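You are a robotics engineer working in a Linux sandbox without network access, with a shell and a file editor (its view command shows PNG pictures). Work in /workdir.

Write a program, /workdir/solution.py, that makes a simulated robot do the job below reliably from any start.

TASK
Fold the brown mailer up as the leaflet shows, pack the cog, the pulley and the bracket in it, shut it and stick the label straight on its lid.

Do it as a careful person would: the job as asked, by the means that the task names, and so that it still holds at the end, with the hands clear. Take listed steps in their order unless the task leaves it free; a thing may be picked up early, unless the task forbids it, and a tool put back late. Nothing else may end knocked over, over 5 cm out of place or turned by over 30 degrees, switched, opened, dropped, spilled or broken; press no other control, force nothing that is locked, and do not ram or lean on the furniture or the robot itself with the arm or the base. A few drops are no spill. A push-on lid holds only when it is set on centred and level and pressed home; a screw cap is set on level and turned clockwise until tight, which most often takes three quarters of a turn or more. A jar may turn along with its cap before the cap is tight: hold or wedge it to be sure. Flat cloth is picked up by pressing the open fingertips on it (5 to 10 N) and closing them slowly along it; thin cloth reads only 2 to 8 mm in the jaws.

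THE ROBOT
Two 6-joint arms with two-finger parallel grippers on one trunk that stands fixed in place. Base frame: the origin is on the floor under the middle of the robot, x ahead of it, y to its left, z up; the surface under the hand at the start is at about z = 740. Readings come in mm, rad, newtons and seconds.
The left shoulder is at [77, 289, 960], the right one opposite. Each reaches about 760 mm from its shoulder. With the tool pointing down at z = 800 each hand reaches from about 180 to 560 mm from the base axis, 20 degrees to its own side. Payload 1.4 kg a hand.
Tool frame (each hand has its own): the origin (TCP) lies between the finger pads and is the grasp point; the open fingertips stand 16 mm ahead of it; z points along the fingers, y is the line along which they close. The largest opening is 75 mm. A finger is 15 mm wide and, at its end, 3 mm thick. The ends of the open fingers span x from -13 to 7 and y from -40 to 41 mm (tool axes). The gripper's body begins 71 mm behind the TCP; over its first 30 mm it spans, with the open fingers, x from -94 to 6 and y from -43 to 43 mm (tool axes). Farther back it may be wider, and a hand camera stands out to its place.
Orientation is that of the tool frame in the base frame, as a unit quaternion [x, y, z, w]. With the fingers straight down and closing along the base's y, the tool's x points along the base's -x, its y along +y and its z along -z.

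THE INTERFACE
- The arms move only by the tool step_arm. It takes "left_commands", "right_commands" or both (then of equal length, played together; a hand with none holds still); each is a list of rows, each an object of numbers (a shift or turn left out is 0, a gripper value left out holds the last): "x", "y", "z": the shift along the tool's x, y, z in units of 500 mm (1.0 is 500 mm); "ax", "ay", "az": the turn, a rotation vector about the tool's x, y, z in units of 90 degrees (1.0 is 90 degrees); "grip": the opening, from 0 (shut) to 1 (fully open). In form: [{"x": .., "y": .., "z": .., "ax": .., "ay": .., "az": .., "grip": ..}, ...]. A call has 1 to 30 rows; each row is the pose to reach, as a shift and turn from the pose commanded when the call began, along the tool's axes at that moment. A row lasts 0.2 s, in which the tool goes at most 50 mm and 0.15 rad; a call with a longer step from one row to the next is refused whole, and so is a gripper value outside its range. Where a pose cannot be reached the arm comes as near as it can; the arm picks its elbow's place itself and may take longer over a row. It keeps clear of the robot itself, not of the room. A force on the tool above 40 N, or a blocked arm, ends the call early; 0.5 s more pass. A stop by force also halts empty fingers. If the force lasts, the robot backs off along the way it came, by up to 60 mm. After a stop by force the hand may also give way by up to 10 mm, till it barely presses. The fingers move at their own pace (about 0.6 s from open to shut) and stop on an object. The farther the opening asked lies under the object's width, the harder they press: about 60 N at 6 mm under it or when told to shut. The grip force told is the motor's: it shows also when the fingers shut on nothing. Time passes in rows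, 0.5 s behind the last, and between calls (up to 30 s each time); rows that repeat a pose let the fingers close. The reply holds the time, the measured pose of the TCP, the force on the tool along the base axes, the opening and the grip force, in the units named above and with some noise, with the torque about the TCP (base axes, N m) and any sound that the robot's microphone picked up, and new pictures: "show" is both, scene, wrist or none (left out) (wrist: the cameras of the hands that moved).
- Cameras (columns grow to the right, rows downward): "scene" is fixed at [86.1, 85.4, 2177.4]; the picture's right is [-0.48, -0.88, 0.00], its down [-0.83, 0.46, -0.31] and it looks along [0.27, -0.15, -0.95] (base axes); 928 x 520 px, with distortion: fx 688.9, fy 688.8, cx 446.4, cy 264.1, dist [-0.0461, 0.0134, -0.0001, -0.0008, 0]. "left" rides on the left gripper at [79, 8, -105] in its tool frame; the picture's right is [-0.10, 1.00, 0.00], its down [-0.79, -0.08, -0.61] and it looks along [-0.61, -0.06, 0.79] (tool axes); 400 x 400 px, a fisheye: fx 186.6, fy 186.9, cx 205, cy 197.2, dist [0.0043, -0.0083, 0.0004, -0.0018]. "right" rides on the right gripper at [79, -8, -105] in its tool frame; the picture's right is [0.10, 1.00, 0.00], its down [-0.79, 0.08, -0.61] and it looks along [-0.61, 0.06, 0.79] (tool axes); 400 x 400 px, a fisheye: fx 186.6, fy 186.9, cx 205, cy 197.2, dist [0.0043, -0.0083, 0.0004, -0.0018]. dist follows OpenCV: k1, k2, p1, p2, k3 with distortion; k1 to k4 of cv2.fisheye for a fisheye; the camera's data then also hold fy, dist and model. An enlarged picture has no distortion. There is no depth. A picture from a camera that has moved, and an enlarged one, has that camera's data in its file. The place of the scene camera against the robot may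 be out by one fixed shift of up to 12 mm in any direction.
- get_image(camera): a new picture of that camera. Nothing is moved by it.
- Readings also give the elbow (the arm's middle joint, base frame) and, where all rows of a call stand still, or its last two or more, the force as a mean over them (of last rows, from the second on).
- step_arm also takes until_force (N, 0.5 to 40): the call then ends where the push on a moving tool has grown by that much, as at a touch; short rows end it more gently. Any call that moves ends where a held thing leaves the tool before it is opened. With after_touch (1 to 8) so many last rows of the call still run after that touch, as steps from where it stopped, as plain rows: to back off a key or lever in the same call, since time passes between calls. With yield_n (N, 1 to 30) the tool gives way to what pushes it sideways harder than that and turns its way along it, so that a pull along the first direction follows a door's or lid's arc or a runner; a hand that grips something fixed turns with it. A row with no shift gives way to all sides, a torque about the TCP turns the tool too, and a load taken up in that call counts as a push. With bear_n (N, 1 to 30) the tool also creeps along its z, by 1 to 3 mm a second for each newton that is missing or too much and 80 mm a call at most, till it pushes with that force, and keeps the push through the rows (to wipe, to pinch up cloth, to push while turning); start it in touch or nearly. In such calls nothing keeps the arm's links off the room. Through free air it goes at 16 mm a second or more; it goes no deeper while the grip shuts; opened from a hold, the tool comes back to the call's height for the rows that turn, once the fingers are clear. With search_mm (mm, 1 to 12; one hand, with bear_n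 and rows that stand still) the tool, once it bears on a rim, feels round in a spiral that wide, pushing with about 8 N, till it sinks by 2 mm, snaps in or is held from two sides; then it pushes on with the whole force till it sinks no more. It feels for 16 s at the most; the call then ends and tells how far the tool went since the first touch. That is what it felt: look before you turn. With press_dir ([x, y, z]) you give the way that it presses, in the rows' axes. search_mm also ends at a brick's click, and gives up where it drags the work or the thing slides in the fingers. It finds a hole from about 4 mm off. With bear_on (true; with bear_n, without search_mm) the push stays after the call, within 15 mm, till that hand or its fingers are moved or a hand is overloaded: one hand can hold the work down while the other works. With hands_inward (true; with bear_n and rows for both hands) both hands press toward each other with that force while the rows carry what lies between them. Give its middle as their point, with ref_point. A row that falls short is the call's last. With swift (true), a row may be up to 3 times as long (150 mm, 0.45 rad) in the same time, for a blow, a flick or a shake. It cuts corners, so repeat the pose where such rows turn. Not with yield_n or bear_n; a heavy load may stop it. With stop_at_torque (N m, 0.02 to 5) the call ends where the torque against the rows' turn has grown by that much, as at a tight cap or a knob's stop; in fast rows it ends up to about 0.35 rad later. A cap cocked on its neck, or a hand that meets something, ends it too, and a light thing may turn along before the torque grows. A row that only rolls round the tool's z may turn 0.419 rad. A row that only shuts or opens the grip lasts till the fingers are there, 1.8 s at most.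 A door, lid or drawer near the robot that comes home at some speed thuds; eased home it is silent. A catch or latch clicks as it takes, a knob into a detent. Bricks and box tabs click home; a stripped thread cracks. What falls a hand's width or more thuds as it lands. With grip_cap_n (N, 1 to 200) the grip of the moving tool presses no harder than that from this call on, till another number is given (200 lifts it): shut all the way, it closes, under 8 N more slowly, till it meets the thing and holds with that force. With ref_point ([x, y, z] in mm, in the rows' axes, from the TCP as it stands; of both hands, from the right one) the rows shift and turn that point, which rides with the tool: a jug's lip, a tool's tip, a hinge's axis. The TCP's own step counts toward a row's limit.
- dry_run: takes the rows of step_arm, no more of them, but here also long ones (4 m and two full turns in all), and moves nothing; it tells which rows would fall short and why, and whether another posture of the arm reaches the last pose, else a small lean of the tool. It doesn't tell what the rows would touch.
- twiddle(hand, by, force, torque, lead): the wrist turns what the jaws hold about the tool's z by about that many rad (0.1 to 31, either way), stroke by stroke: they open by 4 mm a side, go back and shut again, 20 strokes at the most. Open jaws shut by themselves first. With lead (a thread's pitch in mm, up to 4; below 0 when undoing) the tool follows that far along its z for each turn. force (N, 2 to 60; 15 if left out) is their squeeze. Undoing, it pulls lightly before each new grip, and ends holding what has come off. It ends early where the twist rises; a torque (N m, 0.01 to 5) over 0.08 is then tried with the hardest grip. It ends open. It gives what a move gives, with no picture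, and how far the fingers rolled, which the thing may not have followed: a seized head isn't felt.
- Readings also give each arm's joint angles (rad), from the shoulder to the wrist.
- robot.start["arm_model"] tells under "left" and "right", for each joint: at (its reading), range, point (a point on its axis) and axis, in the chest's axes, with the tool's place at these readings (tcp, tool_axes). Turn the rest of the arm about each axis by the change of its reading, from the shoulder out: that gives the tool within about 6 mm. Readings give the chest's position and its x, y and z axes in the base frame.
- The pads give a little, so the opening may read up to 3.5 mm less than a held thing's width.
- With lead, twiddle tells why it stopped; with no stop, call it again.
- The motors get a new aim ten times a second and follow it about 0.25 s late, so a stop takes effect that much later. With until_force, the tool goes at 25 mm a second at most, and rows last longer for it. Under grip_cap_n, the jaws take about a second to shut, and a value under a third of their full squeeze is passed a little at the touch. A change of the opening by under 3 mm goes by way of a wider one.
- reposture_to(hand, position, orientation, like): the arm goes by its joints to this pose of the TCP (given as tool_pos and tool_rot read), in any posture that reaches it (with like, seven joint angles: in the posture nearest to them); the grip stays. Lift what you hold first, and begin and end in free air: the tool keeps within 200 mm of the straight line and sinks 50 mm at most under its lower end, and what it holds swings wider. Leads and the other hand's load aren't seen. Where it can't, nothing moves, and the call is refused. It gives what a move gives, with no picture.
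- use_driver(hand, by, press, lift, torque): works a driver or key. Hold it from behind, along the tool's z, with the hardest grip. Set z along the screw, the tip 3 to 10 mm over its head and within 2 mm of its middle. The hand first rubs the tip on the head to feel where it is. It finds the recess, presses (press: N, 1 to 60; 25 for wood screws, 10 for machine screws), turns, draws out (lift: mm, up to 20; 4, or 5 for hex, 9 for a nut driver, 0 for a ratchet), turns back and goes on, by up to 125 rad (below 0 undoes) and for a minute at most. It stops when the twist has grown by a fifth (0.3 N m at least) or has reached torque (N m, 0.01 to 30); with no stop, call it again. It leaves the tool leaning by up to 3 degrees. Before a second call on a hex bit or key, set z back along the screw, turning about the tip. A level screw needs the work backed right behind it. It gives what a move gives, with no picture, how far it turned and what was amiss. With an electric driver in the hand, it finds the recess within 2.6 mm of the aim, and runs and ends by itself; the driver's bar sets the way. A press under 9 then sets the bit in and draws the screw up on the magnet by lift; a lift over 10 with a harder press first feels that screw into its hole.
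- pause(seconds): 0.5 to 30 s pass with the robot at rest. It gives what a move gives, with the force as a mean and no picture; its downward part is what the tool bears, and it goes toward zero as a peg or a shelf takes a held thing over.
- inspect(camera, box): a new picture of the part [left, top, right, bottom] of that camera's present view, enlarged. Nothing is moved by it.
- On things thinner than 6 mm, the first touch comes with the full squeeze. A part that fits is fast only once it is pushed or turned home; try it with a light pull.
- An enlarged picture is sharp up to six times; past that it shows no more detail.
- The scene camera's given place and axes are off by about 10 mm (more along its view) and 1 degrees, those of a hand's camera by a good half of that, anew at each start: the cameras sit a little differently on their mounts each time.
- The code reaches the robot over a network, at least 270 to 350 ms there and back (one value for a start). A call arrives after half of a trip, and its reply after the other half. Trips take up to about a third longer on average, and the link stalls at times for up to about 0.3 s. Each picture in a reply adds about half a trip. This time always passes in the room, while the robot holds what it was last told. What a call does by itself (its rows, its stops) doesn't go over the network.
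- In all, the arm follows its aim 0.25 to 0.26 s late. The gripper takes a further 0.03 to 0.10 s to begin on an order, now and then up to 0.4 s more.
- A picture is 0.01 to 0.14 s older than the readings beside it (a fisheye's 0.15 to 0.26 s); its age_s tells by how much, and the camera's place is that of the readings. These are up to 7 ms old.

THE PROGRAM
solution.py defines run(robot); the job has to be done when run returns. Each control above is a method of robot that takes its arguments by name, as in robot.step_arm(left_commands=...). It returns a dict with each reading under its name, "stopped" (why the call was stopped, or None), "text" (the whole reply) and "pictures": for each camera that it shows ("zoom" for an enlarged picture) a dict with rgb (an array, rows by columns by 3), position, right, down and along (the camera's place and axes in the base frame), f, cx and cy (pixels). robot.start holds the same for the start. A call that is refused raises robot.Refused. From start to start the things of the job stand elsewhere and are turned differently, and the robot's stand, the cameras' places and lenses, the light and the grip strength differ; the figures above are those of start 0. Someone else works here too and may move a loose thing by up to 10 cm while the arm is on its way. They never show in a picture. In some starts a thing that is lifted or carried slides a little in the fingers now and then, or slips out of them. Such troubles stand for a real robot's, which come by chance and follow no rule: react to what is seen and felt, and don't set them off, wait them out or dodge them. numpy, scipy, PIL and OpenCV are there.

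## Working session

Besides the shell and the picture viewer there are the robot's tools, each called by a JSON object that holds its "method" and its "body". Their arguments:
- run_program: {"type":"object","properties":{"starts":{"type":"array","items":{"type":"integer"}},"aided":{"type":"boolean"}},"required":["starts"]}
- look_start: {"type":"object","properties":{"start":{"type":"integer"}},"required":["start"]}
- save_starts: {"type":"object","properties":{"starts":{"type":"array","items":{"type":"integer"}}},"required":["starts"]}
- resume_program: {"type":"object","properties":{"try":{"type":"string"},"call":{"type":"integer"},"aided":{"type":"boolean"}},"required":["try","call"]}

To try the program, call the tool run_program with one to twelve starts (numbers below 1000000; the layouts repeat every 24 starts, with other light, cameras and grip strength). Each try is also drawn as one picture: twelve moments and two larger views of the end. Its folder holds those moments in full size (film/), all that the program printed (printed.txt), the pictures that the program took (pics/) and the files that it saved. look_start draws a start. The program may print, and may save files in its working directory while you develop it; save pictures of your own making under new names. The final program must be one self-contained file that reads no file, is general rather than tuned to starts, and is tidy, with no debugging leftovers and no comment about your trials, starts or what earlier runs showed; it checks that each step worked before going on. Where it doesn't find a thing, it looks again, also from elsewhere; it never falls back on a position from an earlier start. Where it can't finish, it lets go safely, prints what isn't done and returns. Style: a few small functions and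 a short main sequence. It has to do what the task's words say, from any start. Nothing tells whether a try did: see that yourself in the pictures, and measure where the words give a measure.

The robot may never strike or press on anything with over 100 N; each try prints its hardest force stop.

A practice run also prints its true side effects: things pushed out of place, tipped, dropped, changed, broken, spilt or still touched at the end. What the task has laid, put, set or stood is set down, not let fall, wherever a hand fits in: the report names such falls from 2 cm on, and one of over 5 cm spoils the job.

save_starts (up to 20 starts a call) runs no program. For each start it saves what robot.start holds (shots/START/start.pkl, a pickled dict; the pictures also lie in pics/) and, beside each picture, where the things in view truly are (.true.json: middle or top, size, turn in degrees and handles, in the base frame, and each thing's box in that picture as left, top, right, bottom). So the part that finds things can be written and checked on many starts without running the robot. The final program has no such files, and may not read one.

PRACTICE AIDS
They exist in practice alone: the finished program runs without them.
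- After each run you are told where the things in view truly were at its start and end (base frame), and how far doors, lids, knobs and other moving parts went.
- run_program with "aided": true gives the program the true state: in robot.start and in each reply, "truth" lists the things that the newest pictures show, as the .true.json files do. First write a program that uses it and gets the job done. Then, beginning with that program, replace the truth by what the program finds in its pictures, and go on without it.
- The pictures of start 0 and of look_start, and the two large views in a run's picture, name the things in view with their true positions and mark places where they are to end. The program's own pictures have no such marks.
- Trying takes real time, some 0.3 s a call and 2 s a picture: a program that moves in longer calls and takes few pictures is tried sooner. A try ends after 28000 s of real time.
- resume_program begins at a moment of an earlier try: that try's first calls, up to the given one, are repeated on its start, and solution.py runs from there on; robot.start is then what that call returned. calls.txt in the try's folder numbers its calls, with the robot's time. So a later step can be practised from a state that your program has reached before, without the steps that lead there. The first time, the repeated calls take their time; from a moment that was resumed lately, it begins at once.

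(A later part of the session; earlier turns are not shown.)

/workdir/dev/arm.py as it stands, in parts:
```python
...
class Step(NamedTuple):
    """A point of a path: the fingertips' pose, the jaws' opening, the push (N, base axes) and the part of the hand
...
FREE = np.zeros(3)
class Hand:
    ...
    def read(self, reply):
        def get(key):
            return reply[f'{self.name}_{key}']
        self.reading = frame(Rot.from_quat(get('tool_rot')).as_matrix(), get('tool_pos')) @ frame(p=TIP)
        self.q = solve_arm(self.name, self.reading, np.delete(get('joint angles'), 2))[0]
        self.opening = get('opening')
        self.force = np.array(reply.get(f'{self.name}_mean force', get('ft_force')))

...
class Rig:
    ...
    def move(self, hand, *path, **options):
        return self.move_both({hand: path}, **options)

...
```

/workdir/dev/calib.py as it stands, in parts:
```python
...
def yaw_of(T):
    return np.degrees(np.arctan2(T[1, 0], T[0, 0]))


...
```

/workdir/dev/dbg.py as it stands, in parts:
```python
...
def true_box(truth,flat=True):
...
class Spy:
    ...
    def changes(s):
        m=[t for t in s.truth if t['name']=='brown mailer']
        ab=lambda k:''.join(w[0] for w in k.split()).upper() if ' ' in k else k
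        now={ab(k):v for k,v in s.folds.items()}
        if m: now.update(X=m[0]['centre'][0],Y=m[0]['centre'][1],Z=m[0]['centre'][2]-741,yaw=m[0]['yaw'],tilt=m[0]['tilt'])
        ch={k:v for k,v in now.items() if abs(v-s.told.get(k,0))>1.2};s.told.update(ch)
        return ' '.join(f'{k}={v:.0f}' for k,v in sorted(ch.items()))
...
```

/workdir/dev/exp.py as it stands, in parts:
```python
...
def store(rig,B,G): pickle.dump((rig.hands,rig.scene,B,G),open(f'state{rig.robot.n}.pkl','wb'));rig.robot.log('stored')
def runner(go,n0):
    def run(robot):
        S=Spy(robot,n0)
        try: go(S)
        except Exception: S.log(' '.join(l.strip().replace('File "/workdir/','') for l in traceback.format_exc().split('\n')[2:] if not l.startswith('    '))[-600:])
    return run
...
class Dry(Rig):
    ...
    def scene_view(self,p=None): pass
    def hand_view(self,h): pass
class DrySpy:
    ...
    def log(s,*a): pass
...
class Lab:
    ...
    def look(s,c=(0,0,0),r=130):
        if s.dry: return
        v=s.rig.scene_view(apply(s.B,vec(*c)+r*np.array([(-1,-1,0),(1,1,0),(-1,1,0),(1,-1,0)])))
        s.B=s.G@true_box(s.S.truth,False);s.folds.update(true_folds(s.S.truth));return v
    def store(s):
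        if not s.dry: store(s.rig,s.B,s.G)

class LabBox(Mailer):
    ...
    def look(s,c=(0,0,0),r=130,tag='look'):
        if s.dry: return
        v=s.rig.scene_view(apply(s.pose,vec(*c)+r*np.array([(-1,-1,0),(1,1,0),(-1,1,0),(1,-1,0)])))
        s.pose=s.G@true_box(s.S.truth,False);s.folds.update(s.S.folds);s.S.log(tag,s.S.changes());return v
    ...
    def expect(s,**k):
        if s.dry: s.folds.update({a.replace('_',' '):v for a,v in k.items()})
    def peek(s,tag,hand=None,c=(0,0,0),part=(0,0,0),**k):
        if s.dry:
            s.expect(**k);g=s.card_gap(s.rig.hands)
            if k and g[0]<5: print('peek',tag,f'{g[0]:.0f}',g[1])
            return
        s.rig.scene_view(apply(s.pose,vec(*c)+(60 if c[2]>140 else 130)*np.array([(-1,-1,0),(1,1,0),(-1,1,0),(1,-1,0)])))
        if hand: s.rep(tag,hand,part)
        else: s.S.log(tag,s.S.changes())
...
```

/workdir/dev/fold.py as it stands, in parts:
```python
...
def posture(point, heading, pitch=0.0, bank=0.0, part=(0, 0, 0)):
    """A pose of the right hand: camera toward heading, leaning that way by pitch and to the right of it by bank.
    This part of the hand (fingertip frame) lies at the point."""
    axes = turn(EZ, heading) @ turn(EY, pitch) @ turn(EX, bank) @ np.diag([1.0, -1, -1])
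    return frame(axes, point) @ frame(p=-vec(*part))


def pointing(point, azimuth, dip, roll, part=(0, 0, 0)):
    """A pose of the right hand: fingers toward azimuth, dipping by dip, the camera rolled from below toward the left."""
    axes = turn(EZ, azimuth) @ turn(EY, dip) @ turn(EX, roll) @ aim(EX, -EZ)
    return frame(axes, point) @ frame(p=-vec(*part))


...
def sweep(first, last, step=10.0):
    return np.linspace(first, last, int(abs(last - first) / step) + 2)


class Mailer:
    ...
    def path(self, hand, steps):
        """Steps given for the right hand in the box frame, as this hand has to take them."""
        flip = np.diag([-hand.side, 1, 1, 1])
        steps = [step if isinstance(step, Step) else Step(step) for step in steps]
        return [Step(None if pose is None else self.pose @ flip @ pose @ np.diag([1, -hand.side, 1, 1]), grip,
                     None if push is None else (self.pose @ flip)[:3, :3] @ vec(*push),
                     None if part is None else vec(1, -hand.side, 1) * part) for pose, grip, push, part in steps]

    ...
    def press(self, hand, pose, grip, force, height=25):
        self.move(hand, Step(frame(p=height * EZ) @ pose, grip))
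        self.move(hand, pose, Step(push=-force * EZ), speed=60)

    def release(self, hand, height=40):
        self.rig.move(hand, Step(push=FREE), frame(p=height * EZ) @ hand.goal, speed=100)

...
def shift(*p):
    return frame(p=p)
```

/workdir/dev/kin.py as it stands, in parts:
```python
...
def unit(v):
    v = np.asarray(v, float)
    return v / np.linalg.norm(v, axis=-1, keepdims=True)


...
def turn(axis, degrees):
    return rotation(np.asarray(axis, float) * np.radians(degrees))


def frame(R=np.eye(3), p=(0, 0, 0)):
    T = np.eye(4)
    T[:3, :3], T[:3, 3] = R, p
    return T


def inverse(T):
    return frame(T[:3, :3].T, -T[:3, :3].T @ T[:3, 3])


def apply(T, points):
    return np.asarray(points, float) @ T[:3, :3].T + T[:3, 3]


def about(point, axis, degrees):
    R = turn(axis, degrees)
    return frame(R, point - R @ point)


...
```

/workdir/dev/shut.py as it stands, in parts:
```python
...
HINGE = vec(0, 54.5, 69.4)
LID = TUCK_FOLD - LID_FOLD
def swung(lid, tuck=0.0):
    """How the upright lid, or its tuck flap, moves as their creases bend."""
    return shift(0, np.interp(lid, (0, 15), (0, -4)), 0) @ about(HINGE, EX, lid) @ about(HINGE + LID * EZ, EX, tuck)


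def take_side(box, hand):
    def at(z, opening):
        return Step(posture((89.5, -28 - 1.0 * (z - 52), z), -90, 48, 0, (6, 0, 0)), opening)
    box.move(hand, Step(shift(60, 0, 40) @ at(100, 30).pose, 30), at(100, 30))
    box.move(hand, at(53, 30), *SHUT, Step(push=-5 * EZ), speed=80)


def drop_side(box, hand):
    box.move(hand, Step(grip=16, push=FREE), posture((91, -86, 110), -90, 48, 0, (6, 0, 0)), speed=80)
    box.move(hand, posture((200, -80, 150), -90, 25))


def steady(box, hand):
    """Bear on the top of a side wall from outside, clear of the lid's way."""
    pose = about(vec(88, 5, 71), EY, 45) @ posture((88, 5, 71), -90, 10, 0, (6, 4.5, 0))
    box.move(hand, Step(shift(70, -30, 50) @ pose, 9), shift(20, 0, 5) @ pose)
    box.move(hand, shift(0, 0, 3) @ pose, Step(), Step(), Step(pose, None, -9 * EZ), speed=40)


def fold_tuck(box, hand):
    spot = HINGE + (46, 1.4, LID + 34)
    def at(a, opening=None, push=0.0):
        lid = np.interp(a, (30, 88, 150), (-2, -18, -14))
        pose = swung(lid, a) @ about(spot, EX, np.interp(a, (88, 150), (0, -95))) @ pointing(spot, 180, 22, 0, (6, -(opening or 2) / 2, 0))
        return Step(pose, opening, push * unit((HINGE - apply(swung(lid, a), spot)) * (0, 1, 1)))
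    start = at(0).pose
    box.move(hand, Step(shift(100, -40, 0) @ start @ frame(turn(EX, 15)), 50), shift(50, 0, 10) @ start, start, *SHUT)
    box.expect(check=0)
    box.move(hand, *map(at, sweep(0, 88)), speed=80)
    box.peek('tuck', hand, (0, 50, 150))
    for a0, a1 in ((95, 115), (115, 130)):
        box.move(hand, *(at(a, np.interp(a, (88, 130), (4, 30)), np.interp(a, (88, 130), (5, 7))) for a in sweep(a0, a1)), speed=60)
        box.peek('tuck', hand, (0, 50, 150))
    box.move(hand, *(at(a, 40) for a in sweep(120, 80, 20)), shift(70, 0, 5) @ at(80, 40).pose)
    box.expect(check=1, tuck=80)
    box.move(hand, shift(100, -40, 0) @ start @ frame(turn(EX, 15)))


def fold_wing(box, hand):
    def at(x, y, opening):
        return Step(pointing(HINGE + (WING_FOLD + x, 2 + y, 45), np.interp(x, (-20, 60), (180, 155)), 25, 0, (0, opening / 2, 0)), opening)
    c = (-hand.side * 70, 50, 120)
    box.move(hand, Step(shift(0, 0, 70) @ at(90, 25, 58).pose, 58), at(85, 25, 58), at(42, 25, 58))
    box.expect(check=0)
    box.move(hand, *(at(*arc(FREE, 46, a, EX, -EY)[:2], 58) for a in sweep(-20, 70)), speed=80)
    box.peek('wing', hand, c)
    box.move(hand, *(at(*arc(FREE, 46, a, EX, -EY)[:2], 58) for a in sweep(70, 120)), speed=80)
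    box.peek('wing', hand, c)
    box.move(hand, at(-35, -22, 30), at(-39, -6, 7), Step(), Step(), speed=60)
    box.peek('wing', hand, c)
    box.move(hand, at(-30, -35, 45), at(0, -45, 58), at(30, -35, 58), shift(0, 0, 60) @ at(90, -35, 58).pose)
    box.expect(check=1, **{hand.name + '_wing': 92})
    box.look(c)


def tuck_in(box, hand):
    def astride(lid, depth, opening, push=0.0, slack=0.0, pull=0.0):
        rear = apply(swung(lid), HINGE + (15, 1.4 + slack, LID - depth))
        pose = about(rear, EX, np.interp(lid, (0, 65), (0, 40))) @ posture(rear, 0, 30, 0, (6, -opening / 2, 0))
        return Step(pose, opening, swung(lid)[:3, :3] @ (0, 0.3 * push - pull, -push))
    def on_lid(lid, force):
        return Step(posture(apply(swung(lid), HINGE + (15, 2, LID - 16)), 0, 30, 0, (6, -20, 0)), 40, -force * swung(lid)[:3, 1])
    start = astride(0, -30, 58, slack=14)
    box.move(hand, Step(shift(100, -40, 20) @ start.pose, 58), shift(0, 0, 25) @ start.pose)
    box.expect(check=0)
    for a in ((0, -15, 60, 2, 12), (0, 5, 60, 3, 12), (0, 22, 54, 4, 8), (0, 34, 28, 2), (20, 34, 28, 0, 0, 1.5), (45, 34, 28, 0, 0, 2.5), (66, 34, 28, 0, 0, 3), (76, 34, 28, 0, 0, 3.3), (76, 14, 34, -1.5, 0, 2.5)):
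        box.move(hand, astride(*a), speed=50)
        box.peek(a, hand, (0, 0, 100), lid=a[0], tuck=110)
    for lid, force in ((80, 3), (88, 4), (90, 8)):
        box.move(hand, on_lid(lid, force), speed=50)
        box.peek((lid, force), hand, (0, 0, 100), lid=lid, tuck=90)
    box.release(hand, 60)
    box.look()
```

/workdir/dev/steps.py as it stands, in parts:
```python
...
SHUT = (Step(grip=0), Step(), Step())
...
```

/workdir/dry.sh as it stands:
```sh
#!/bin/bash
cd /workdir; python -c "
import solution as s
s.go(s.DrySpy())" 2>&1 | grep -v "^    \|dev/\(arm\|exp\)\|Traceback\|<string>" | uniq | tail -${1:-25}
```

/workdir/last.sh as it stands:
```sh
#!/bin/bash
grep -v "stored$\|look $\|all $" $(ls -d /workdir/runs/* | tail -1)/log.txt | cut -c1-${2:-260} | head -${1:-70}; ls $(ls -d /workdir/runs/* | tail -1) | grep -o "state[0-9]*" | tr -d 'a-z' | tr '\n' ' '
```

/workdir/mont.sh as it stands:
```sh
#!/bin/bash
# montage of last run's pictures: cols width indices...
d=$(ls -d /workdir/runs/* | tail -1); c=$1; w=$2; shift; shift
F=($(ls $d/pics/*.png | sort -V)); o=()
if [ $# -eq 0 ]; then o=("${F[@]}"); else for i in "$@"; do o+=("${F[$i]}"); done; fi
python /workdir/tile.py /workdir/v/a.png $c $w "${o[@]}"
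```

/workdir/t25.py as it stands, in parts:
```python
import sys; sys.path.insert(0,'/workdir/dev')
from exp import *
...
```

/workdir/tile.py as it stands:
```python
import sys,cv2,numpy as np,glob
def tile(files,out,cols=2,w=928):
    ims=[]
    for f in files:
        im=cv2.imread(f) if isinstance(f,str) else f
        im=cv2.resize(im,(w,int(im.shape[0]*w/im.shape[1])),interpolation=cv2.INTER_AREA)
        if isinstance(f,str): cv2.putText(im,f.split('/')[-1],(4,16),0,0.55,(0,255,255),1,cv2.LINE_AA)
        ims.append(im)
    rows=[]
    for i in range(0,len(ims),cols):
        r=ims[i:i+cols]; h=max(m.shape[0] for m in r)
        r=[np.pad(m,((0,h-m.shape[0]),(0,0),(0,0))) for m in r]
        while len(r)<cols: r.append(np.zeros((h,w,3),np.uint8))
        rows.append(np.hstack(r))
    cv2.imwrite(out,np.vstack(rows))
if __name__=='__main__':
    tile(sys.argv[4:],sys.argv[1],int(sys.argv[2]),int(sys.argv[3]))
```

View /workdir/v/a.png

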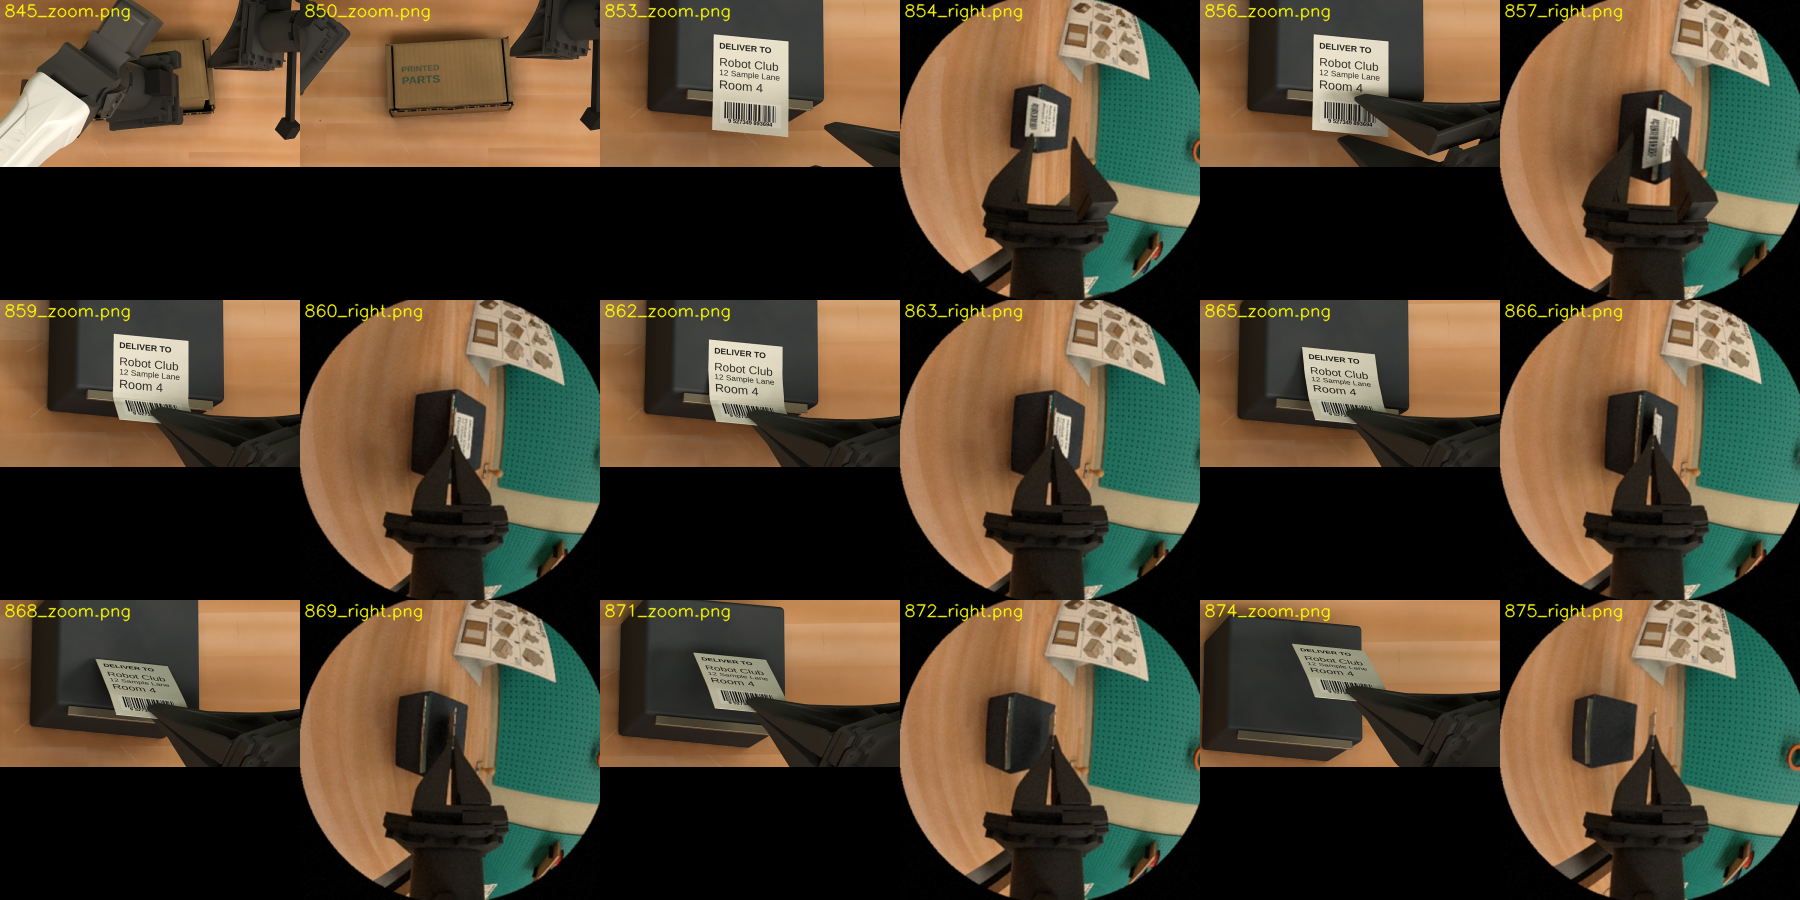

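```bash
cd /workdir; cat > solution.py <<'E'
import sys; sys.path.insert(0,'/workdir/dev')
from exp import *
def go(S):
    m=LabBox(S,'/workdir/runs/074_start14/state800.pkl');rig=m.rig;L,R=rig.hands
    m.expect(check=0)
    def lab(tag):
        if m.dry: return
        rig.scene_view(apply(m.pose,vec(20,0,70)+60*np.array([(-1,-1,0),(1,1,0),(-1,1,0),(1,-1,0)])))
        B=true_box(S.truth,False)
        S.log(tag,R.opening,R.force,[(apply(inverse(B),t['centre']),round(t['yaw']-yaw_of(B)),t['tilt'],t['foot_top_z']) for t in S.truth if t['name']=='label'],S.changes())
        rig.hand_view(R)
    def held(dip,z=0,bend=0,d=30,roll=90): return shift(21,40,72+z)@frame(turn(EX,-dip-3))@shift(0,-69,0)@frame(turn(EX,3-bend))@pointing(FREE,90+d,0,roll)
    def dab(x,y): return posture((-x,y,71),0,30,0,(6,0,0))
    m.move(R,shift(60,20,0)@held(35,70),held(30,25));lab('over')
    m.move(L,Step(shift(0,0,40)@dab(10,30),0))
    m.move(R,held(30,0),speed=40);lab('touch')
    m.move(R,held(15,0,15),speed=40);lab('bend')
    m.press(L,dab(21,28),0,4);lab('press')
    m.move(R,held(10,0,20),Step(grip=10),Step(),speed=40);lab('open')
    m.move(R,shift(5,-12,3)@held(10,0,20),speed=30);lab('out1')
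    m.move(R,shift(20,-40,8)@held(10,0,20),speed=30);lab('out2')
    m.move(R,shift(120,-10,60)@held(10,0,30))
    m.release(L,15)
    for x in (21,0,42):
        m.press(L,dab(x,0),0,5,15);m.move(L,Step(grip=66),Step(),speed=50);m.release(L,25);lab(x)
    m.move(L,posture((200,0,200),-45,20));lab('end')
run=runner(go,800)
E
./dry.sh
```

```text
(no output)
```

{"method": "resume_program", "body": {"try": "074_start14", "call": 800, "aided": true}}

```text
start 14: the program ran to its end; ended at 1206 s after 46 calls; force stops 0; side effects: none; picture: runs/075_start14/film.png
truly, at the start (base frame, mm): brown mailer middle [342.0, 29.0, 741.0], turned -108.0 degrees; cog middle [511.0, 156.0, 748.0], turned -55.0 degrees; brown mailer inside top [346.0, 28.0, 743.0], turned -108.0 degrees; pulley middle [432.0, 298.0, 748.0], turned 138.0 degrees; bracket middle [541.0, 264.0, 748.0], turned -125.0 degrees; label middle [510.0, -414.0, 815.0], turned -96.0 degrees; brown mailer right outer wall middle [302.0, -92.0, 741.0], turned to -0.0 degrees (shut 90.0, open 0.0); brown mailer right wall top middle [290.0, -127.0, 741.0], turned to -0.0 degrees (shut 90.0, open 0.0); brown mailer right inner wall middle [279.0, -162.0, 741.0], turned to -0.0 degrees (shut 90.0, open 0.0); brown mailer right back ear middle [387.0, -104.0, 741.0], turned to 0.0 degrees (shut 90.0, open 0.0); brown mailer right front ear middle [227.0, -51.0, 741.0], turned to -0.0 degrees (shut 90.0, open 0.0); brown mailer back wall middle [424.0, 2.0, 741.0], turned to -0.0 degrees (shut 90.0, open 0.0); brown mailer right lid wing middle [469.0, -126.0, 741.0], turned to 0.0 degrees (shut 90.0, open 0.0); brown mailer front wall middle [262.0, 56.0, 741.0], turned to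 0.0 degrees (shut 90.0, open 0.0); brown mailer lid middle [503.0, -24.0, 741.0], turned to -0.0 degrees (shut 90.0, open 0.0); brown mailer left back ear middle [458.0, 110.0, 741.0], turned to 0.0 degrees (shut 90.0, open 0.0)
truly, at the end (base frame, mm): brown mailer middle [515.0, 8.0, 741.0], turned -86.0 degrees; label middle [526.0, -13.0, 829.0], turned -88.0 degrees; brown mailer right wall top middle [521.0, -82.0, 810.0], turned to 83.7 degrees (shut 90.0, open 0.0); brown mailer right front ear middle [492.0, -83.0, 774.0], turned to 89.4 degrees (shut 90.0, open 0.0); brown mailer right lid wing middle [525.0, -74.0, 802.0], turned to 88.8 degrees (shut 90.0, open 0.0); brown mailer right outer wall middle [521.0, -85.0, 776.0], turned to 89.6 degrees (shut 90.0, open 0.0); brown mailer right inner wall middle [521.0, -78.0, 777.0], turned to 95.7 degrees (shut 90.0, open 0.0); brown mailer tuck flap middle [474.0, 6.0, 813.0], turned to 95.8 degrees (shut 90.0, open 0.0); brown mailer left wall top middle [510.0, 98.0, 810.0], turned to 85.6 degrees (shut 90.0, open 0.0); brown mailer front wall middle [464.0, 5.0, 775.0], turned to 89.6 degrees (shut 90.0, open 0.0); brown mailer left lid wing middle [515.0, 91.0, 802.0], turned to 89.2 degrees (shut 90.0, open 0.0); brown mailer lid middle [528.0, 9.0, 826.0], turned to 77.2 degrees (shut 90.0, open 0.0); brown mailer left front ear middle [481.0, 97.0, 774.0], turned to 89.4 degrees (shut 90.0, open 0.0); brown mailer left outer wall middle [510.0, 102.0, 776.0], turned to 89.6 degrees (shut 90.0, open 0.0); brown mailer left inner wall middle [510.0, 95.0, 777.0], turned to 93.8 degrees (shut 90.0, open 0.0); brown mailer back wall middle [571.0, 12.0, 775.0], turned to 82.9 degrees (shut 90.0,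 open 0.0)
truly, parts that move: brown mailer right outer wall turns from 90 (shut) to 0 (open) degrees: -0 at the start, -0 to 90 on the way, 89.6 at the end; brown mailer right wall top turns from 90 (shut) to 0 (open) degrees: -0 at the start, -0 to 84.8 on the way, 83.7 at the end; brown mailer right inner wall turns from 90 (shut) to 0 (open) degrees: -0 at the start, -0 to 95.7 on the way, 95.7 at the end; brown mailer right back ear turns from 90 (shut) to 0 (open) degrees: 0 at the start, 0 to 0 on the way, 0 at the end; brown mailer right front ear turns from 90 (shut) to 0 (open) degrees: -0 at the start, -0 to 89.6 on the way, 89.4 at the end; brown mailer back wall turns from 90 (shut) to 0 (open) degrees: -0 at the start, -0 to 91.1 on the way, 82.9 at the end; brown mailer right lid wing turns from 90 (shut) to 0 (open) degrees: 0 at the start, 0 to 89.2 on the way, 88.8 at the end; brown mailer front wall turns from 90 (shut) to 0 (open) degrees: 0 at the start, 0 to 89.6 on the way, 89.6 at the end
```

```bash
cd /workdir; ./last.sh; ./mont.sh 4 400 1 3 5 7 9 11 13 15 17 19 21
```

```text
#802 over 0.2 [-0.5  0.7  1.5] [(array([ 20.79,   3.39, 121.  ]), -1, 35, [838.0, 883.0])] 
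#806 touch 0.2 [0.8 1.6 2.3] [(array([20.79,  3.39, 96.  ]), -1, 35, [813.0, 858.0])] 
#809 bend 0.2 [-0.5 -1.   1. ] [(array([22.59, -0.7 , 87.  ]), -1, 20, [812.0, 841.0])] 
#813 press 0.2 [0.7 0.7 0.9] [(array([22.39, -0.69, 87.  ]), -1, 29, [812.0, 841.0])] 
#816 open 9.0 [ 0.36 -0.19  0.41] [(array([22.3 , -2.69, 82.  ]), -1, 15, [812.0, 832.0])] lid=85 tuck=94
#819 out1 9.0 [ 0.  -0.2 -0.5] [(array([22.3 , -2.69, 82.  ]), -1, 15, [812.0, 831.0])] 
#822 out2 9.0 [ 0.3 -0.5 -1.6] [(array([22.25, -3.69, 77.  ]), -1, 9, [812.0, 822.0])] 
#830 21 9.0 [0.3 0.1 0.1] [(array([22. ,  3.8, 85. ]), -1, 14, [814.0, 835.0])] X=451 back=87 lid=79 tuck=96 yaw=-90
#836 0 9.0 [1.1 0.4 0.5] [(array([21.35,  8.28, 86.  ]), -1, 17, [815.0, 838.0])] LI=94 X=494 Y=8 lid=80 tuck=94
#842 42 9.0 [-0.6  0.  -0.4] [(array([21.91,  9.36, 89.  ]), -2, 20, [815.0, 843.0])] X=515 back=83 lid=77 tuck=96 yaw=-86
#845 end 9.0 [0.2 0.5 0.1] [(array([21.82,  9.26, 89.  ]), -2, 20, [815.0, 843.0])] 
```

View /workdir/v/a.png

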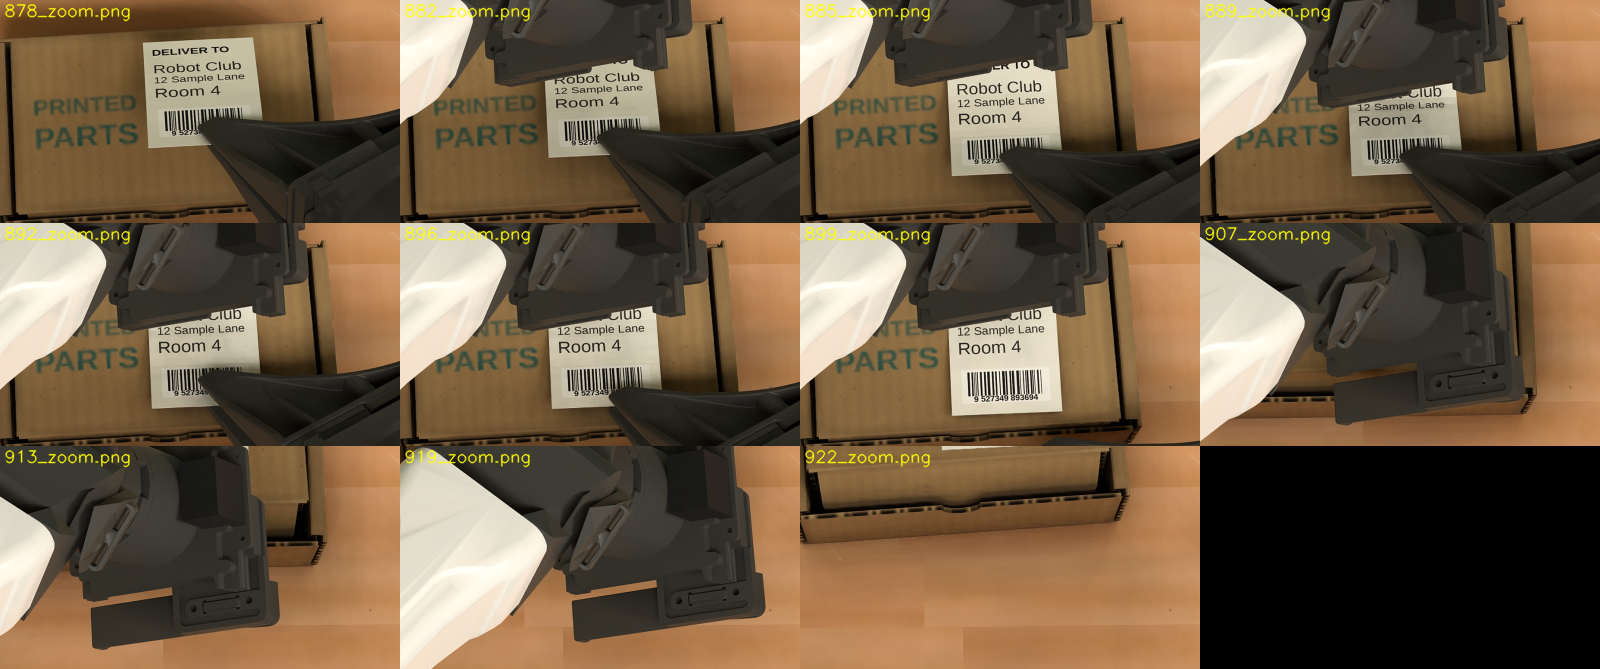

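```bash
cd /workdir; for r in 066 067 068 069; do echo $r; grep "tuck " runs/${r}_start14/log.txt | head -4| cut -c1-200; done; python tile.py v/a.png 4 400 $(ls runs/067_start14/pics/*.png | sort -V | head -5 | tail -4) $(ls runs/068_start14/pics/*.png | sort -V | head -5|tail -4)
```

```text
066
067
#702 tuck 46 37 180 | 44 33 181 | F 1.0 -1.2 1.9 | X=434 lid=-4 tuck=82
#704 tuck 46 21 147 | 45 28 162 | F 0.6 -0.0 5.2 | lid=3
#706 tuck 46 23 127 | 53 19 104 | F -0.3 -0.5 0.1 | lid=-1
068
#702 tuck 44 48 178 | 43 45 179 | F 1.5 -2.7 0.7 | X=434 lid=-5 tuck=82
#704 tuck 44 38 156 | 43 43 166 | F -0.5 -0.4 5.7 | lid=3 tuck=70
#706 tuck 44 35 145 | 44 45 161 | F -0.4 -0.7 7.4 | lid=1 tuck=68
069
```

View /workdir/v/a.png

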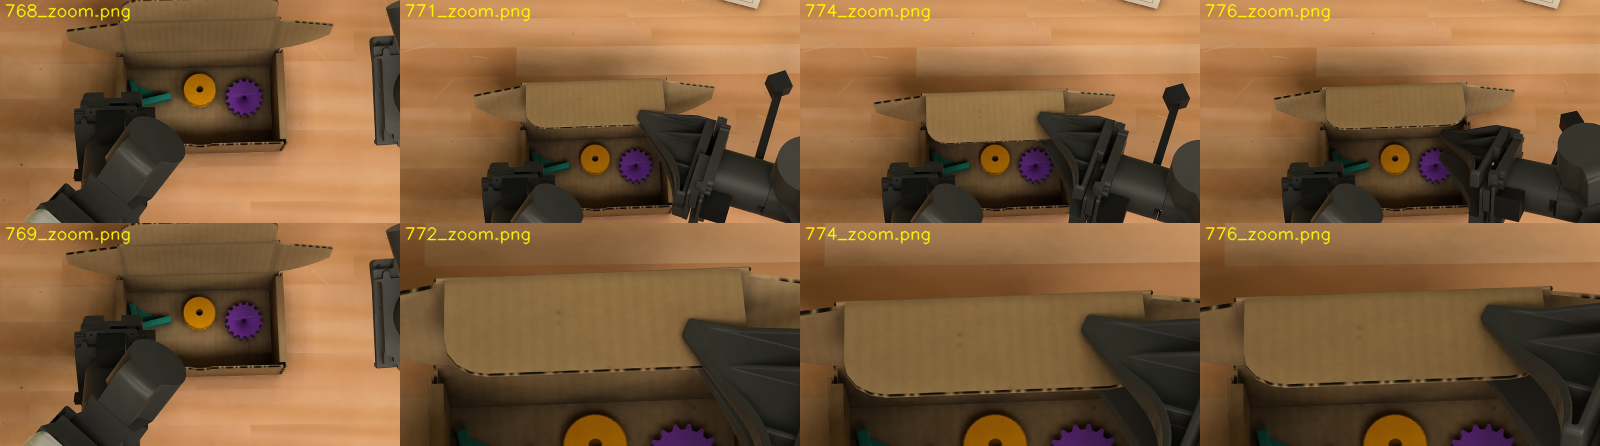

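```bash
cd /workdir; python - <<'E'
s=open('dev/shut.py').read()
a=s.index('def fold_tuck');b=s.index('def fold_wing')
s=s[:a]+'''def fold_tuck(box, hand, first=0):
    spot = HINGE + (42, 1.4, LID + 42)
    def at(a, opening=None, push=0.0):
        lid = np.interp(a, (30, 88, 100), (-2, -6, 2))
        pose = swung(lid, a) @ about(spot, EX, min(0, 76 - a - lid)) @ pointing(spot, 180, 22, 0, (6, -(opening or 2) / 2, 0))
        return Step(pose, opening, push * unit((HINGE - 8 * EY - apply(swung(lid, a), spot)) * (0, 1, 1)))
    start, away = at(first).pose, shift(100, -40, 0) @ at(0).pose @ frame(turn(EX, 15))
    box.move(hand, Step(away, 50), shift(55, 0, 10) @ start, start, *SHUT)
    box.expect(check=0)
    box.move(hand, *(at(a, None, np.interp(a, (40, 82), (0, 5))) for a in sweep(first, 82)), speed=80)
    box.peek('tuck', hand, (0, 50, 150))
    for a0, a1 in ((85, 105), (105, 122)):
        box.move(hand, *(at(a, np.interp(a, (85, 122), (4, 30)), np.interp(a, (85, 122), (5, 6))) for a in sweep(a0, a1)), speed=60)
        box.peek('tuck', hand, (0, 50, 150))
    box.move(hand, *(at(a, 40) for a in sweep(110, 70, 20)), shift(70, 0, 5) @ at(70, 40).pose, away)
    box.expect(check=1, tuck=65)


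'''+s[b:]
s=s.replace('at(-39, -6, 7)','at(-38, -9, 11)')
a=s.index('def tuck_in')
s=s[:a]+'''def tuck_in(box, hand):
    def astride(lid, depth, opening, push=0.0, slack=0.0, pull=0.0):
        rear = apply(swung(lid), HINGE + (15, 1.4 + slack, LID - depth))
        pose = about(rear, EX, np.interp(lid, (0, 65), (0, 40))) @ posture(rear, 0, 30, 0, (6, -opening / 2, 0))
        return Step(pose, opening, swung(lid)[:3, :3] @ (0, 0.3 * push - pull, -push))
    start = astride(0, -30, 58, slack=14)
    box.move(hand, Step(shift(100, -40, 20) @ start.pose, 58), shift(0, 0, 25) @ start.pose)
    box.expect(check=0)
    for a in ((0, -15, 60, 2, 12), (0, 5, 60, 3, 12), (0, 22, 54, 4, 8), (0, 28, 44, 3), (20, 30, 41, 2, 0, 1.5), (45, 32, 39, 1, 0, 2.5), (66, 34, 38, 0, 0, 3), (76, 34, 38, 0, 0, 3.3), (76, 14, 44, -1.5, 0, 2.5)):
        box.move(hand, astride(*a), speed=50)
        box.peek(a, hand, (0, 0, 100), lid=a[0], tuck=110)


def on_lid(lid, force, opening=50):
    """One finger on the lid, the other before the front wall."""
    tip = apply(swung(lid), HINGE + (25, 2, LID - 20))
    return Step(about(tip, EX, 20) @ posture(tip, 0, 30, 0, (6, -opening / 2, 0)), opening, -force * swung(lid)[:3, 1])


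def press_lid(box, hand):
    box.move(hand, on_lid(80, 3), on_lid(88, 3), on_lid(88, 3, 16), Step(), Step(), speed=40)
    box.peek('squeezed', hand, (0, 0, 100))
    box.move(hand, on_lid(88, 3), on_lid(90, 5), on_lid(88, 0), on_lid(55, 0), speed=40)
    box.look()
'''
open('dev/shut.py','w').write(s)
E
cat > solution.py <<'E'
import sys; sys.path.insert(0,'/workdir/dev')
from exp import *
def go(S):
    m=LabBox(S,'/workdir/runs/065_start14/state696.pkl');rig=m.rig;L,R=rig.hands
    take_side(m,L);m.look()
    fold_tuck(m,R);m.look((0,50,150));m.store()
    fold_wing(m,R);drop_side(m,L);take_side(m,R);m.look();fold_wing(m,L);drop_side(m,R);m.look()
    steady(m,R);m.look();m.store()
    tuck_in(m,L);press_lid(m,L);m.store()
run=runner(go,696)
E
./dry.sh
```

```text
fold_tuck:46 ['margin 0.00']
tuck_in:73 ['margin 0.07']
```

{"method": "resume_program", "body": {"try": "065_start14", "call": 696, "aided": true}}

```text
start 14: the program ran to its end; ended at 1104 s after 66 calls; force stops 0; side effects: post box right roll is still touched; picture: runs/076_start14/film.png
truly, at the start (base frame, mm): brown mailer middle [342.0, 29.0, 741.0], turned -108.0 degrees; cog middle [511.0, 156.0, 748.0], turned -55.0 degrees; brown mailer inside top [346.0, 28.0, 743.0], turned -108.0 degrees; pulley middle [432.0, 298.0, 748.0], turned 138.0 degrees; bracket middle [541.0, 264.0, 748.0], turned -125.0 degrees; label middle [510.0, -414.0, 815.0], turned -96.0 degrees; brown mailer right outer wall middle [302.0, -92.0, 741.0], turned to -0.0 degrees (shut 90.0, open 0.0); brown mailer right wall top middle [290.0, -127.0, 741.0], turned to -0.0 degrees (shut 90.0, open 0.0); brown mailer right inner wall middle [279.0, -162.0, 741.0], turned to -0.0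 degrees (shut 90.0, open 0.0); brown mailer right back ear middle [387.0, -104.0, 741.0], turned to 0.0 degrees (shut 90.0, open 0.0); brown mailer right front ear middle [227.0, -51.0, 741.0], turned to -0.0 degrees (shut 90.0, open 0.0); brown mailer back wall middle [424.0, 2.0, 741.0], turned to -0.0 degrees (shut 90.0, open 0.0); brown mailer right lid wing middle [469.0, -126.0, 741.0], turned to 0.0 degrees (shut 90.0, open 0.0); brown mailer front wall middle [262.0, 56.0, 741.0], turned to 0.0 degrees (shut 90.0, open 0.0); brown mailer lid middle [503.0, -24.0, 741.0], turned to -0.0 degrees (shut 90.0, open 0.0); brown mailer left back ear middle [458.0, 110.0, 741.0], turned to 0.0 degrees (shut 90.0, open 0.0)
truly, at the end (base frame, mm): brown mailer middle [430.0, 4.0, 741.0], turned -86.0 degrees; cog middle [442.0, -48.0, 751.0], turned 9.0 degrees; pulley middle [450.0, 5.0, 751.0], turned 141.0 degrees; label middle [510.0, -414.0, 815.0], turned -96.0 degrees; brown mailer right wall top middle [436.0, -86.0, 810.0], turned to 85.0 degrees (shut 90.0, open 0.0); brown mailer right lid wing middle [437.0, -78.0, 785.0], turned to 89.7 degrees (shut 90.0, open 0.0); brown mailer right outer wall middle [437.0, -89.0, 776.0], turned to 89.6 degrees (shut 90.0, open 0.0); brown mailer right inner wall middle [436.0, -82.0, 777.0], turned to 94.4 degrees (shut 90.0, open 0.0); brown mailer right front ear middle [408.0, -88.0, 774.0], turned to 89.5 degrees (shut 90.0, open 0.0); brown mailer lid middle [431.0, 4.0, 810.0], turned to 89.2 degrees (shut 90.0, open 0.0); brown mailer tuck flap middle [381.0, 0.0, 779.0], turned to 90.5 degrees (shut 90.0, open 0.0); brown mailer left wall top middle [423.0, 94.0, 810.0], turned to 86.1 degrees (shut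 90.0, open 0.0); brown mailer front wall middle [378.0, 0.0, 775.0], turned to 89.7 degrees (shut 90.0, open 0.0); brown mailer left lid wing middle [425.0, 86.0, 785.0], turned to 91.0 degrees (shut 90.0, open 0.0); brown mailer left front ear middle [394.0, 92.0, 774.0], turned to 89.5 degrees (shut 90.0, open 0.0); brown mailer left inner wall middle [423.0, 90.0, 777.0], turned to 93.2 degrees (shut 90.0, open 0.0)
truly, parts that move: brown mailer right outer wall turns from 90 (shut) to 0 (open) degrees: -0 at the start, -0 to 90.3 on the way, 89.6 at the end; brown mailer right wall top turns from 90 (shut) to 0 (open) degrees: -0 at the start, -0 to 87.1 on the way, 85 at the end; brown mailer right inner wall turns from 90 (shut) to 0 (open) degrees: -0 at the start, -0 to 94.6 on the way, 94.4 at the end; brown mailer right back ear turns from 90 (shut) to 0 (open) degrees: 0 at the start, 0 to 89.5 on the way, 89.4 at the end; brown mailer right front ear turns from 90 (shut) to 0 (open) degrees: -0 at the start, -0 to 89.9 on the way, 89.5 at the end; brown mailer back wall turns from 90 (shut) to 0 (open) degrees: -0 at the start, -0 to 91.1 on the way, 91.1 at the end; brown mailer right lid wing turns from 90 (shut) to 0 (open) degrees: 0 at the start, -1 to 166.4 on the way, 89.7 at the end; brown mailer front wall turns from 90 (shut) to 0 (open) degrees: 0 at the start, 0 to 89.7 on the way, 89.7 at the end
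```

```bash
cd /workdir; ./last.sh
```

```text
#699 look LI=91
#702 tuck 40 18 180 | 40 17 176 | F -0.5 0.2 5.2 | lid=3 tuck=80
#704 tuck 40 2 151 | 42 4 142 | F -0.5 0.0 2.1 | lid=10 tuck=109
#706 tuck 40 6 134 | 45 8 120 | F -1.9 -0.5 4.2 | lid=6 tuck=131
#708 look back=84 lid=0
#711 wing 104 42 114 | 114 53 115 | F 2.0 0.3 -0.2 | RW=43
#713 wing 59 46 114 | 65 48 111 | F 1.5 -2.3 1.1 | RW=124 lid=2
#715 wing 44 53 114 | 51 53 111 | F 2.2 -1.4 1.0 | RW=166 Z=2 tuck=66
#717 look RW=90 back=87
#722 look LT=88 RI=94 Y=4
#725 wing 104 42 114 | 113 52 115 | F 2.4 -2.1 -0.5 | LW=43
#727 wing 59 46 114 | 63 46 111 | F 1.4 -2.1 0.4 | LW=125
#729 wing 44 53 114 | 49 52 112 | F 2.4 -2.4 0.7 | LI=92 LW=166 X=434 lid=0 tuck=64
#731 look LW=91 Z=0
#734 look RT=85
#740 (0, -15, 60, 2, 12) 10 38 187 | 12 40 182 | F 0.5 -0.7 0.4 | tuck=80
#742 (0, 5, 60, 3, 12) 10 38 167 | 13 39 161 | F -0.5 -0.4 1.7 | lid=2 tuck=104
#744 (0, 22, 54, 4, 8) 10 37 150 | 13 38 145 | F -0.1 0.2 2.5 | lid=5 tuck=123
#746 (0, 28, 44, 3) 10 34 144 | 12 33 139 | F -0.7 1.5 2.3 | lid=2 tuck=128
#748 (20, 30, 41, 2, 0, 1.5) 10 7 134 | 12 12 133 | F -1.4 3.9 1.6 | LT=87 back=91 lid=13 tuck=130
#750 (45, 32, 39, 1, 0, 2.5) 10 -15 112 | 12 -10 117 | F -0.8 4.1 1.8 | lid=35 tuck=125
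#752 (66, 34, 38, 0, 0, 3) 10 -26 87 | 12 -30 81 | F -0.6 0.9 3.2 | lid=69 tuck=115
#753 STOP row 2 (left hand): the held thing left the tool
#755 (76, 34, 38, 0, 0, 3.3) 10 -29 77 | 12 -29 78 | F 2.0 -1.7 6.6 | X=437 lid=71 tuck=112
#757 (76, 14, 44, -1.5, 0, 2.5) 10 -51 80 | 7 -50 81 | F -0.2 3.3 2.3 | X=426 front=83 lid=69 tuck=100 yaw=-83
#759 squeezed 20 -38 74 | 20 -51 65 | F 0.2 -3.4 3.6 | X=429 front=90 lid=92 tuck=88 yaw=-86
#762 look lid=89 tuck=90
708 737 762 
```

```bash
cd /workdir; sed -i 's/for a0, a1 in ((85, 105), (105, 122)):/for a0, a1 in ((85, 105), (105, 116)):/; s/np.interp(a, (85, 122), (5, 6)))/5)/' dev/shut.py; ls runs/054_start14; grep -l "carry(" *.py dev/*.py; for r in 048 049 050 051 052 053 054; do echo $r; head -14 runs/${r}_start14/log.txt | cut -c1-150 | grep "X=" | head -5; done; cat dev/design.py | head -30; python - <<'E'
import pickle,numpy as np
np.set_printoptions(precision=2,suppress=True)
for s in range(24):
    d=pickle.load(open(f'/workdir/shots/{s}/start.pkl','rb'));p=d['pictures']['scene']
    print(s,np.round(p['position']),np.array(p['along']),round(p['f']),p['rgb'].shape[:2],np.round(d['left_tool_pos']),np.round(d['right_tool_pos']))
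E
```

```text
calls.txt
film
film.png
full.txt
log.txt
pics
printed.txt
solution.py
state471.pkl
state506.pkl
state516.pkl
state536.pkl
state551.pkl
state561.pkl
state568.pkl
state579.pkl
state585.pkl
dev/steps.py
048
#557 all RBE=138 RFE=145 RO=108 RT=6 X=370 back=59 front=63
#559 150 65 15 33 | 30 35 58 | F -1.8 -1.7 6.9 | RBE=106 RFE=109 RI=110 RO=99 RT=13 X=375 Y=-8 back=56 front=61 yaw=-87
049
#563 172 80 20 26 | 85 19 28 | F 1.1 -0.3 3.2 | RI=121 RT=49 X=370 Y=-10
050
051
052
#546 lifted 168 0 48 | 174 5 50 | F 0.8 0.4 3.4 | RI=69 RT=9 X=389 Y=22 back=80 yaw=-86
053
054
#471 look X=379 Y=3 Z=5 tilt=5
#475 look LI=33 LO=2 LT=11 X=377 Z=0 back=34 tilt=0
#478 hook 55 -9 35 | 57 -6 39 | F 1.8 -5.3 6.4 | LFE=-6 LO=0 RFE=-6 X=380 Y=5 front=138
from exp import *
def check(B,Sl,Sr,folds,touch=(),touchl=()):
    out=[];pp=[];pc=[]
    for h,St,t in (('left',Sl,touchl),('right',Sr,touch)):
        if St is None: continue
        flip=np.diag([-SIDE[h],1,1,1]);T=flip@St.pose@np.diag([1,-SIDE[h],1,1]);g=St.grip or 0
        q,m=solve_arm(h,B@T)
        if m==-1: return [(-100-np.linalg.norm((chain(h,q)[2]-B@T)[:3,3]),h[0]+':unreach')],[]
        p,a,tp=chain(h,q);qc=q if St.push is None else q+((B@flip)[:3,:3]@vec(*St.push))@jacobian(p,a,tp[:3,3])[:3]/1000/STIFFNESS
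        ps=parts(h,q,g);pp.append(ps);pc.append(parts(h,qc,g));b=min(body_gap(ps),body_gap(pc[-1]));tb=table_gap([p for p in ps if p[0][-1] not in '01'])
        mm=np.r_[np.min([q-Q_LOW,Q_HIGH-q,qc-Q_LOW,Q_HIGH-qc],0),min(q[2],qc[2])-.6];j=np.argmin(mm)
        out+=[(mm[j]*100,f'{h[0]}:J{j+1}'),(b[0],f'{h[0]}:{b[1]}~robot'),(tb[0],f'{h[0]}:{tb[1]}~table')]+[(d,h[0]+':'+n) for d,n in panel_gaps(ps,B,folds,t)]
    if len(pp)==2: out+=[(g[0]-3,'/'.join(g[1:])) for g in both_gaps(pp,pc)]
    return sorted(out),pp
def show(out,n=4): return ', '.join(f'{k} {d:.0f}' for d,k in out[:n])
def render(B,pp,folds,az,el,size=330,scale=.6,c=(0,20,90),extra=()):
    Rv=turn(EX,-90+el)@turn(EZ,-az);im=np.full((size,size,3),235,np.uint8);zb=np.full((size,size),-1e9);I=inverse(B)
    def poly(V,col):
        W=(V-vec(*c))@Rv.T;nn=sum(np.cross(W[i]-W[0],W[i+1]-W[0]) for i in range(1,len(W)-1));l=np.linalg.norm(nn)
        if l<1e-6: return
        nn/=l;px=np.c_[size/2+W[:,0]*scale,size/2-W[:,1]*scale];m=np.zeros((size,size),np.uint8);cv2.fillPoly(m,[np.int32(px)],1)
        if len(V)>3: cv2.polylines(m,[np.int32(px)],True,2)
        v,u=np.nonzero(m);z=np.clip(W[0,2]-(nn[0]*((u-size/2)/scale-W[0,0])+nn[1]*((size/2-v)/scale-W[0,1]))/(nn[2] if abs(nn[2])>1e-3 else 1e-3),W[:,2].min(),W[:,2].max())
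        k=z>zb[v,u];zb[v[k],u[k]]=z[k];im[v[k],u[k]]=np.outer(np.where(m[v[k],u[k]]==2,.3,.5+.5*abs(nn@unit((.3,.5,.8)))),col)
    Fr=panel_frames(folds)
    for k,p in PANELS.items(): poly(apply(Fr[k],np.c_[p[3],np.full(len(p[3]),1.4)]),(90,160,220))
    for ps,col in zip(pp,((230,150,120),(130,200,130))):
        for n,cv,T in ps:
            V=apply(I@T,cv.v)
            for t in cv.tri: poly(V[t],col if n!='cam' else (60,60,230))
0 [  86.   85. 2177.] [ 0.27 -0.15 -0.95] 689 (520, 928) [316. 110. 990.] [ 304. -139. 1014.]
1 [ 195.  -71. 1731.] [ 0.16  0.   -0.99] 513 (520, 928) [358. 169. 955.] [ 302. -141. 1006.]
2 [ 194.  332. 1759.] [ 0.24 -0.21 -0.95] 404 (520, 928) [351. 332. 954.] [272. -23. 954.]
3 [ 243. -158. 1813.] [ 0.12  0.16 -0.98] 425 (520, 928) [300. 258. 984.] [270. -34. 955.]
4 [ 361. -295. 1808.] [ 0.09  0.17 -0.98] 422 (520, 928) [ 306.  125. 1002.] [ 354. -173.  954.]
5 [ 178.   29. 1887.] [ 0.22  0.06 -0.97] 672 (520, 928) [323. 337. 955.] [271.  14. 954.]
6 [ 350. -123. 1759.] [ 0.16  0.09 -0.98] 529 (520, 928) [356. 226. 955.] [262. -75. 979.]
7 [ -50.    7. 2032.] [ 0.32 -0.11 -0.94] 689 (520, 928) [315. 109. 955.] [ 307. -126.  989.]
8 [ 112.  -55. 2139.] [ 0.23  0.04 -0.97] 689 (520, 928) [319. 102. 957.] [ 310. -119.  955.]
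9 [ 364.  158. 1861.] [ 0.14 -0.08 -0.99] 383 (520, 928) [307. 249. 998.] [322. -86. 954.]
10 [  69. -291. 2096.] [ 0.36  0.14 -0.92] 689 (520, 928) [331. 209. 954.] [319. -95. 954.]
11 [ 152.  220. 1793.] [ 0.32 -0.27 -0.91] 516 (520, 928) [ 249.  480. 1012.] [ 310. -122.  955.]
12 [ 342.  280. 1751.] [ 0.16 -0.23 -0.96] 401 (520, 928) [ 284.  174. 1010.] [ 314. -112.  955.]
13 [ 250. -348. 1805.] [ 0.08  0.31 -0.95] 466 (520, 928) [310. 243. 956.] [267. -54. 955.]
14 [ 205.   35. 1828.] [ 0.22 -0.01 -0.98] 576 (520, 928) [240. 488. 985.] [ 316. -109.  979.]
15 [ 173.  468. 2126.] [ 0.21 -0.33 -0.92] 644 (520, 928) [248. 594. 954.] [268. -46. 955.]
16 [ 333. -104. 1790.] [ 0.11  0.12 -0.99] 506 (520, 928) [ 292.  266. 1008.] [268. -52. 954.]
17 [ 340. -206. 1724.] [ 0.21  0.21 -0.96] 470 (520, 928) [345. 191. 955.] [321. -86. 954.]
18 [  70.   -2. 2121.] [ 0.24 -0.03 -0.97] 689 (520, 928) [297. 153. 990.] [322. -91. 955.]
19 [ 314.  453. 1808.] [ 0.17 -0.4  -0.9 ] 513 (520, 928) [280. 574. 956.] [319. -94. 954.]
20 [ 253.  198. 1882.] [ 0.12 -0.2  -0.97] 315 (520, 928) [344. 196. 954.] [ 286. -425.  953.]
21 [ 312. -912. 1761.] [ 0.17  0.7  -0.69] 689 (520, 928) [240. 489. 995.] [ 313. -118.  998.]
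22 [ 382.  277. 1790.] [ 0.06 -0.17 -0.98] 390 (520, 928) [289. 267. 997.] [271. -33. 954.]
23 [ 237. -103. 1874.] [ 0.2   0.1  -0.98] 364 (520, 928) [ 274.  446. 1002.] [ 350. -181.  954.]
```

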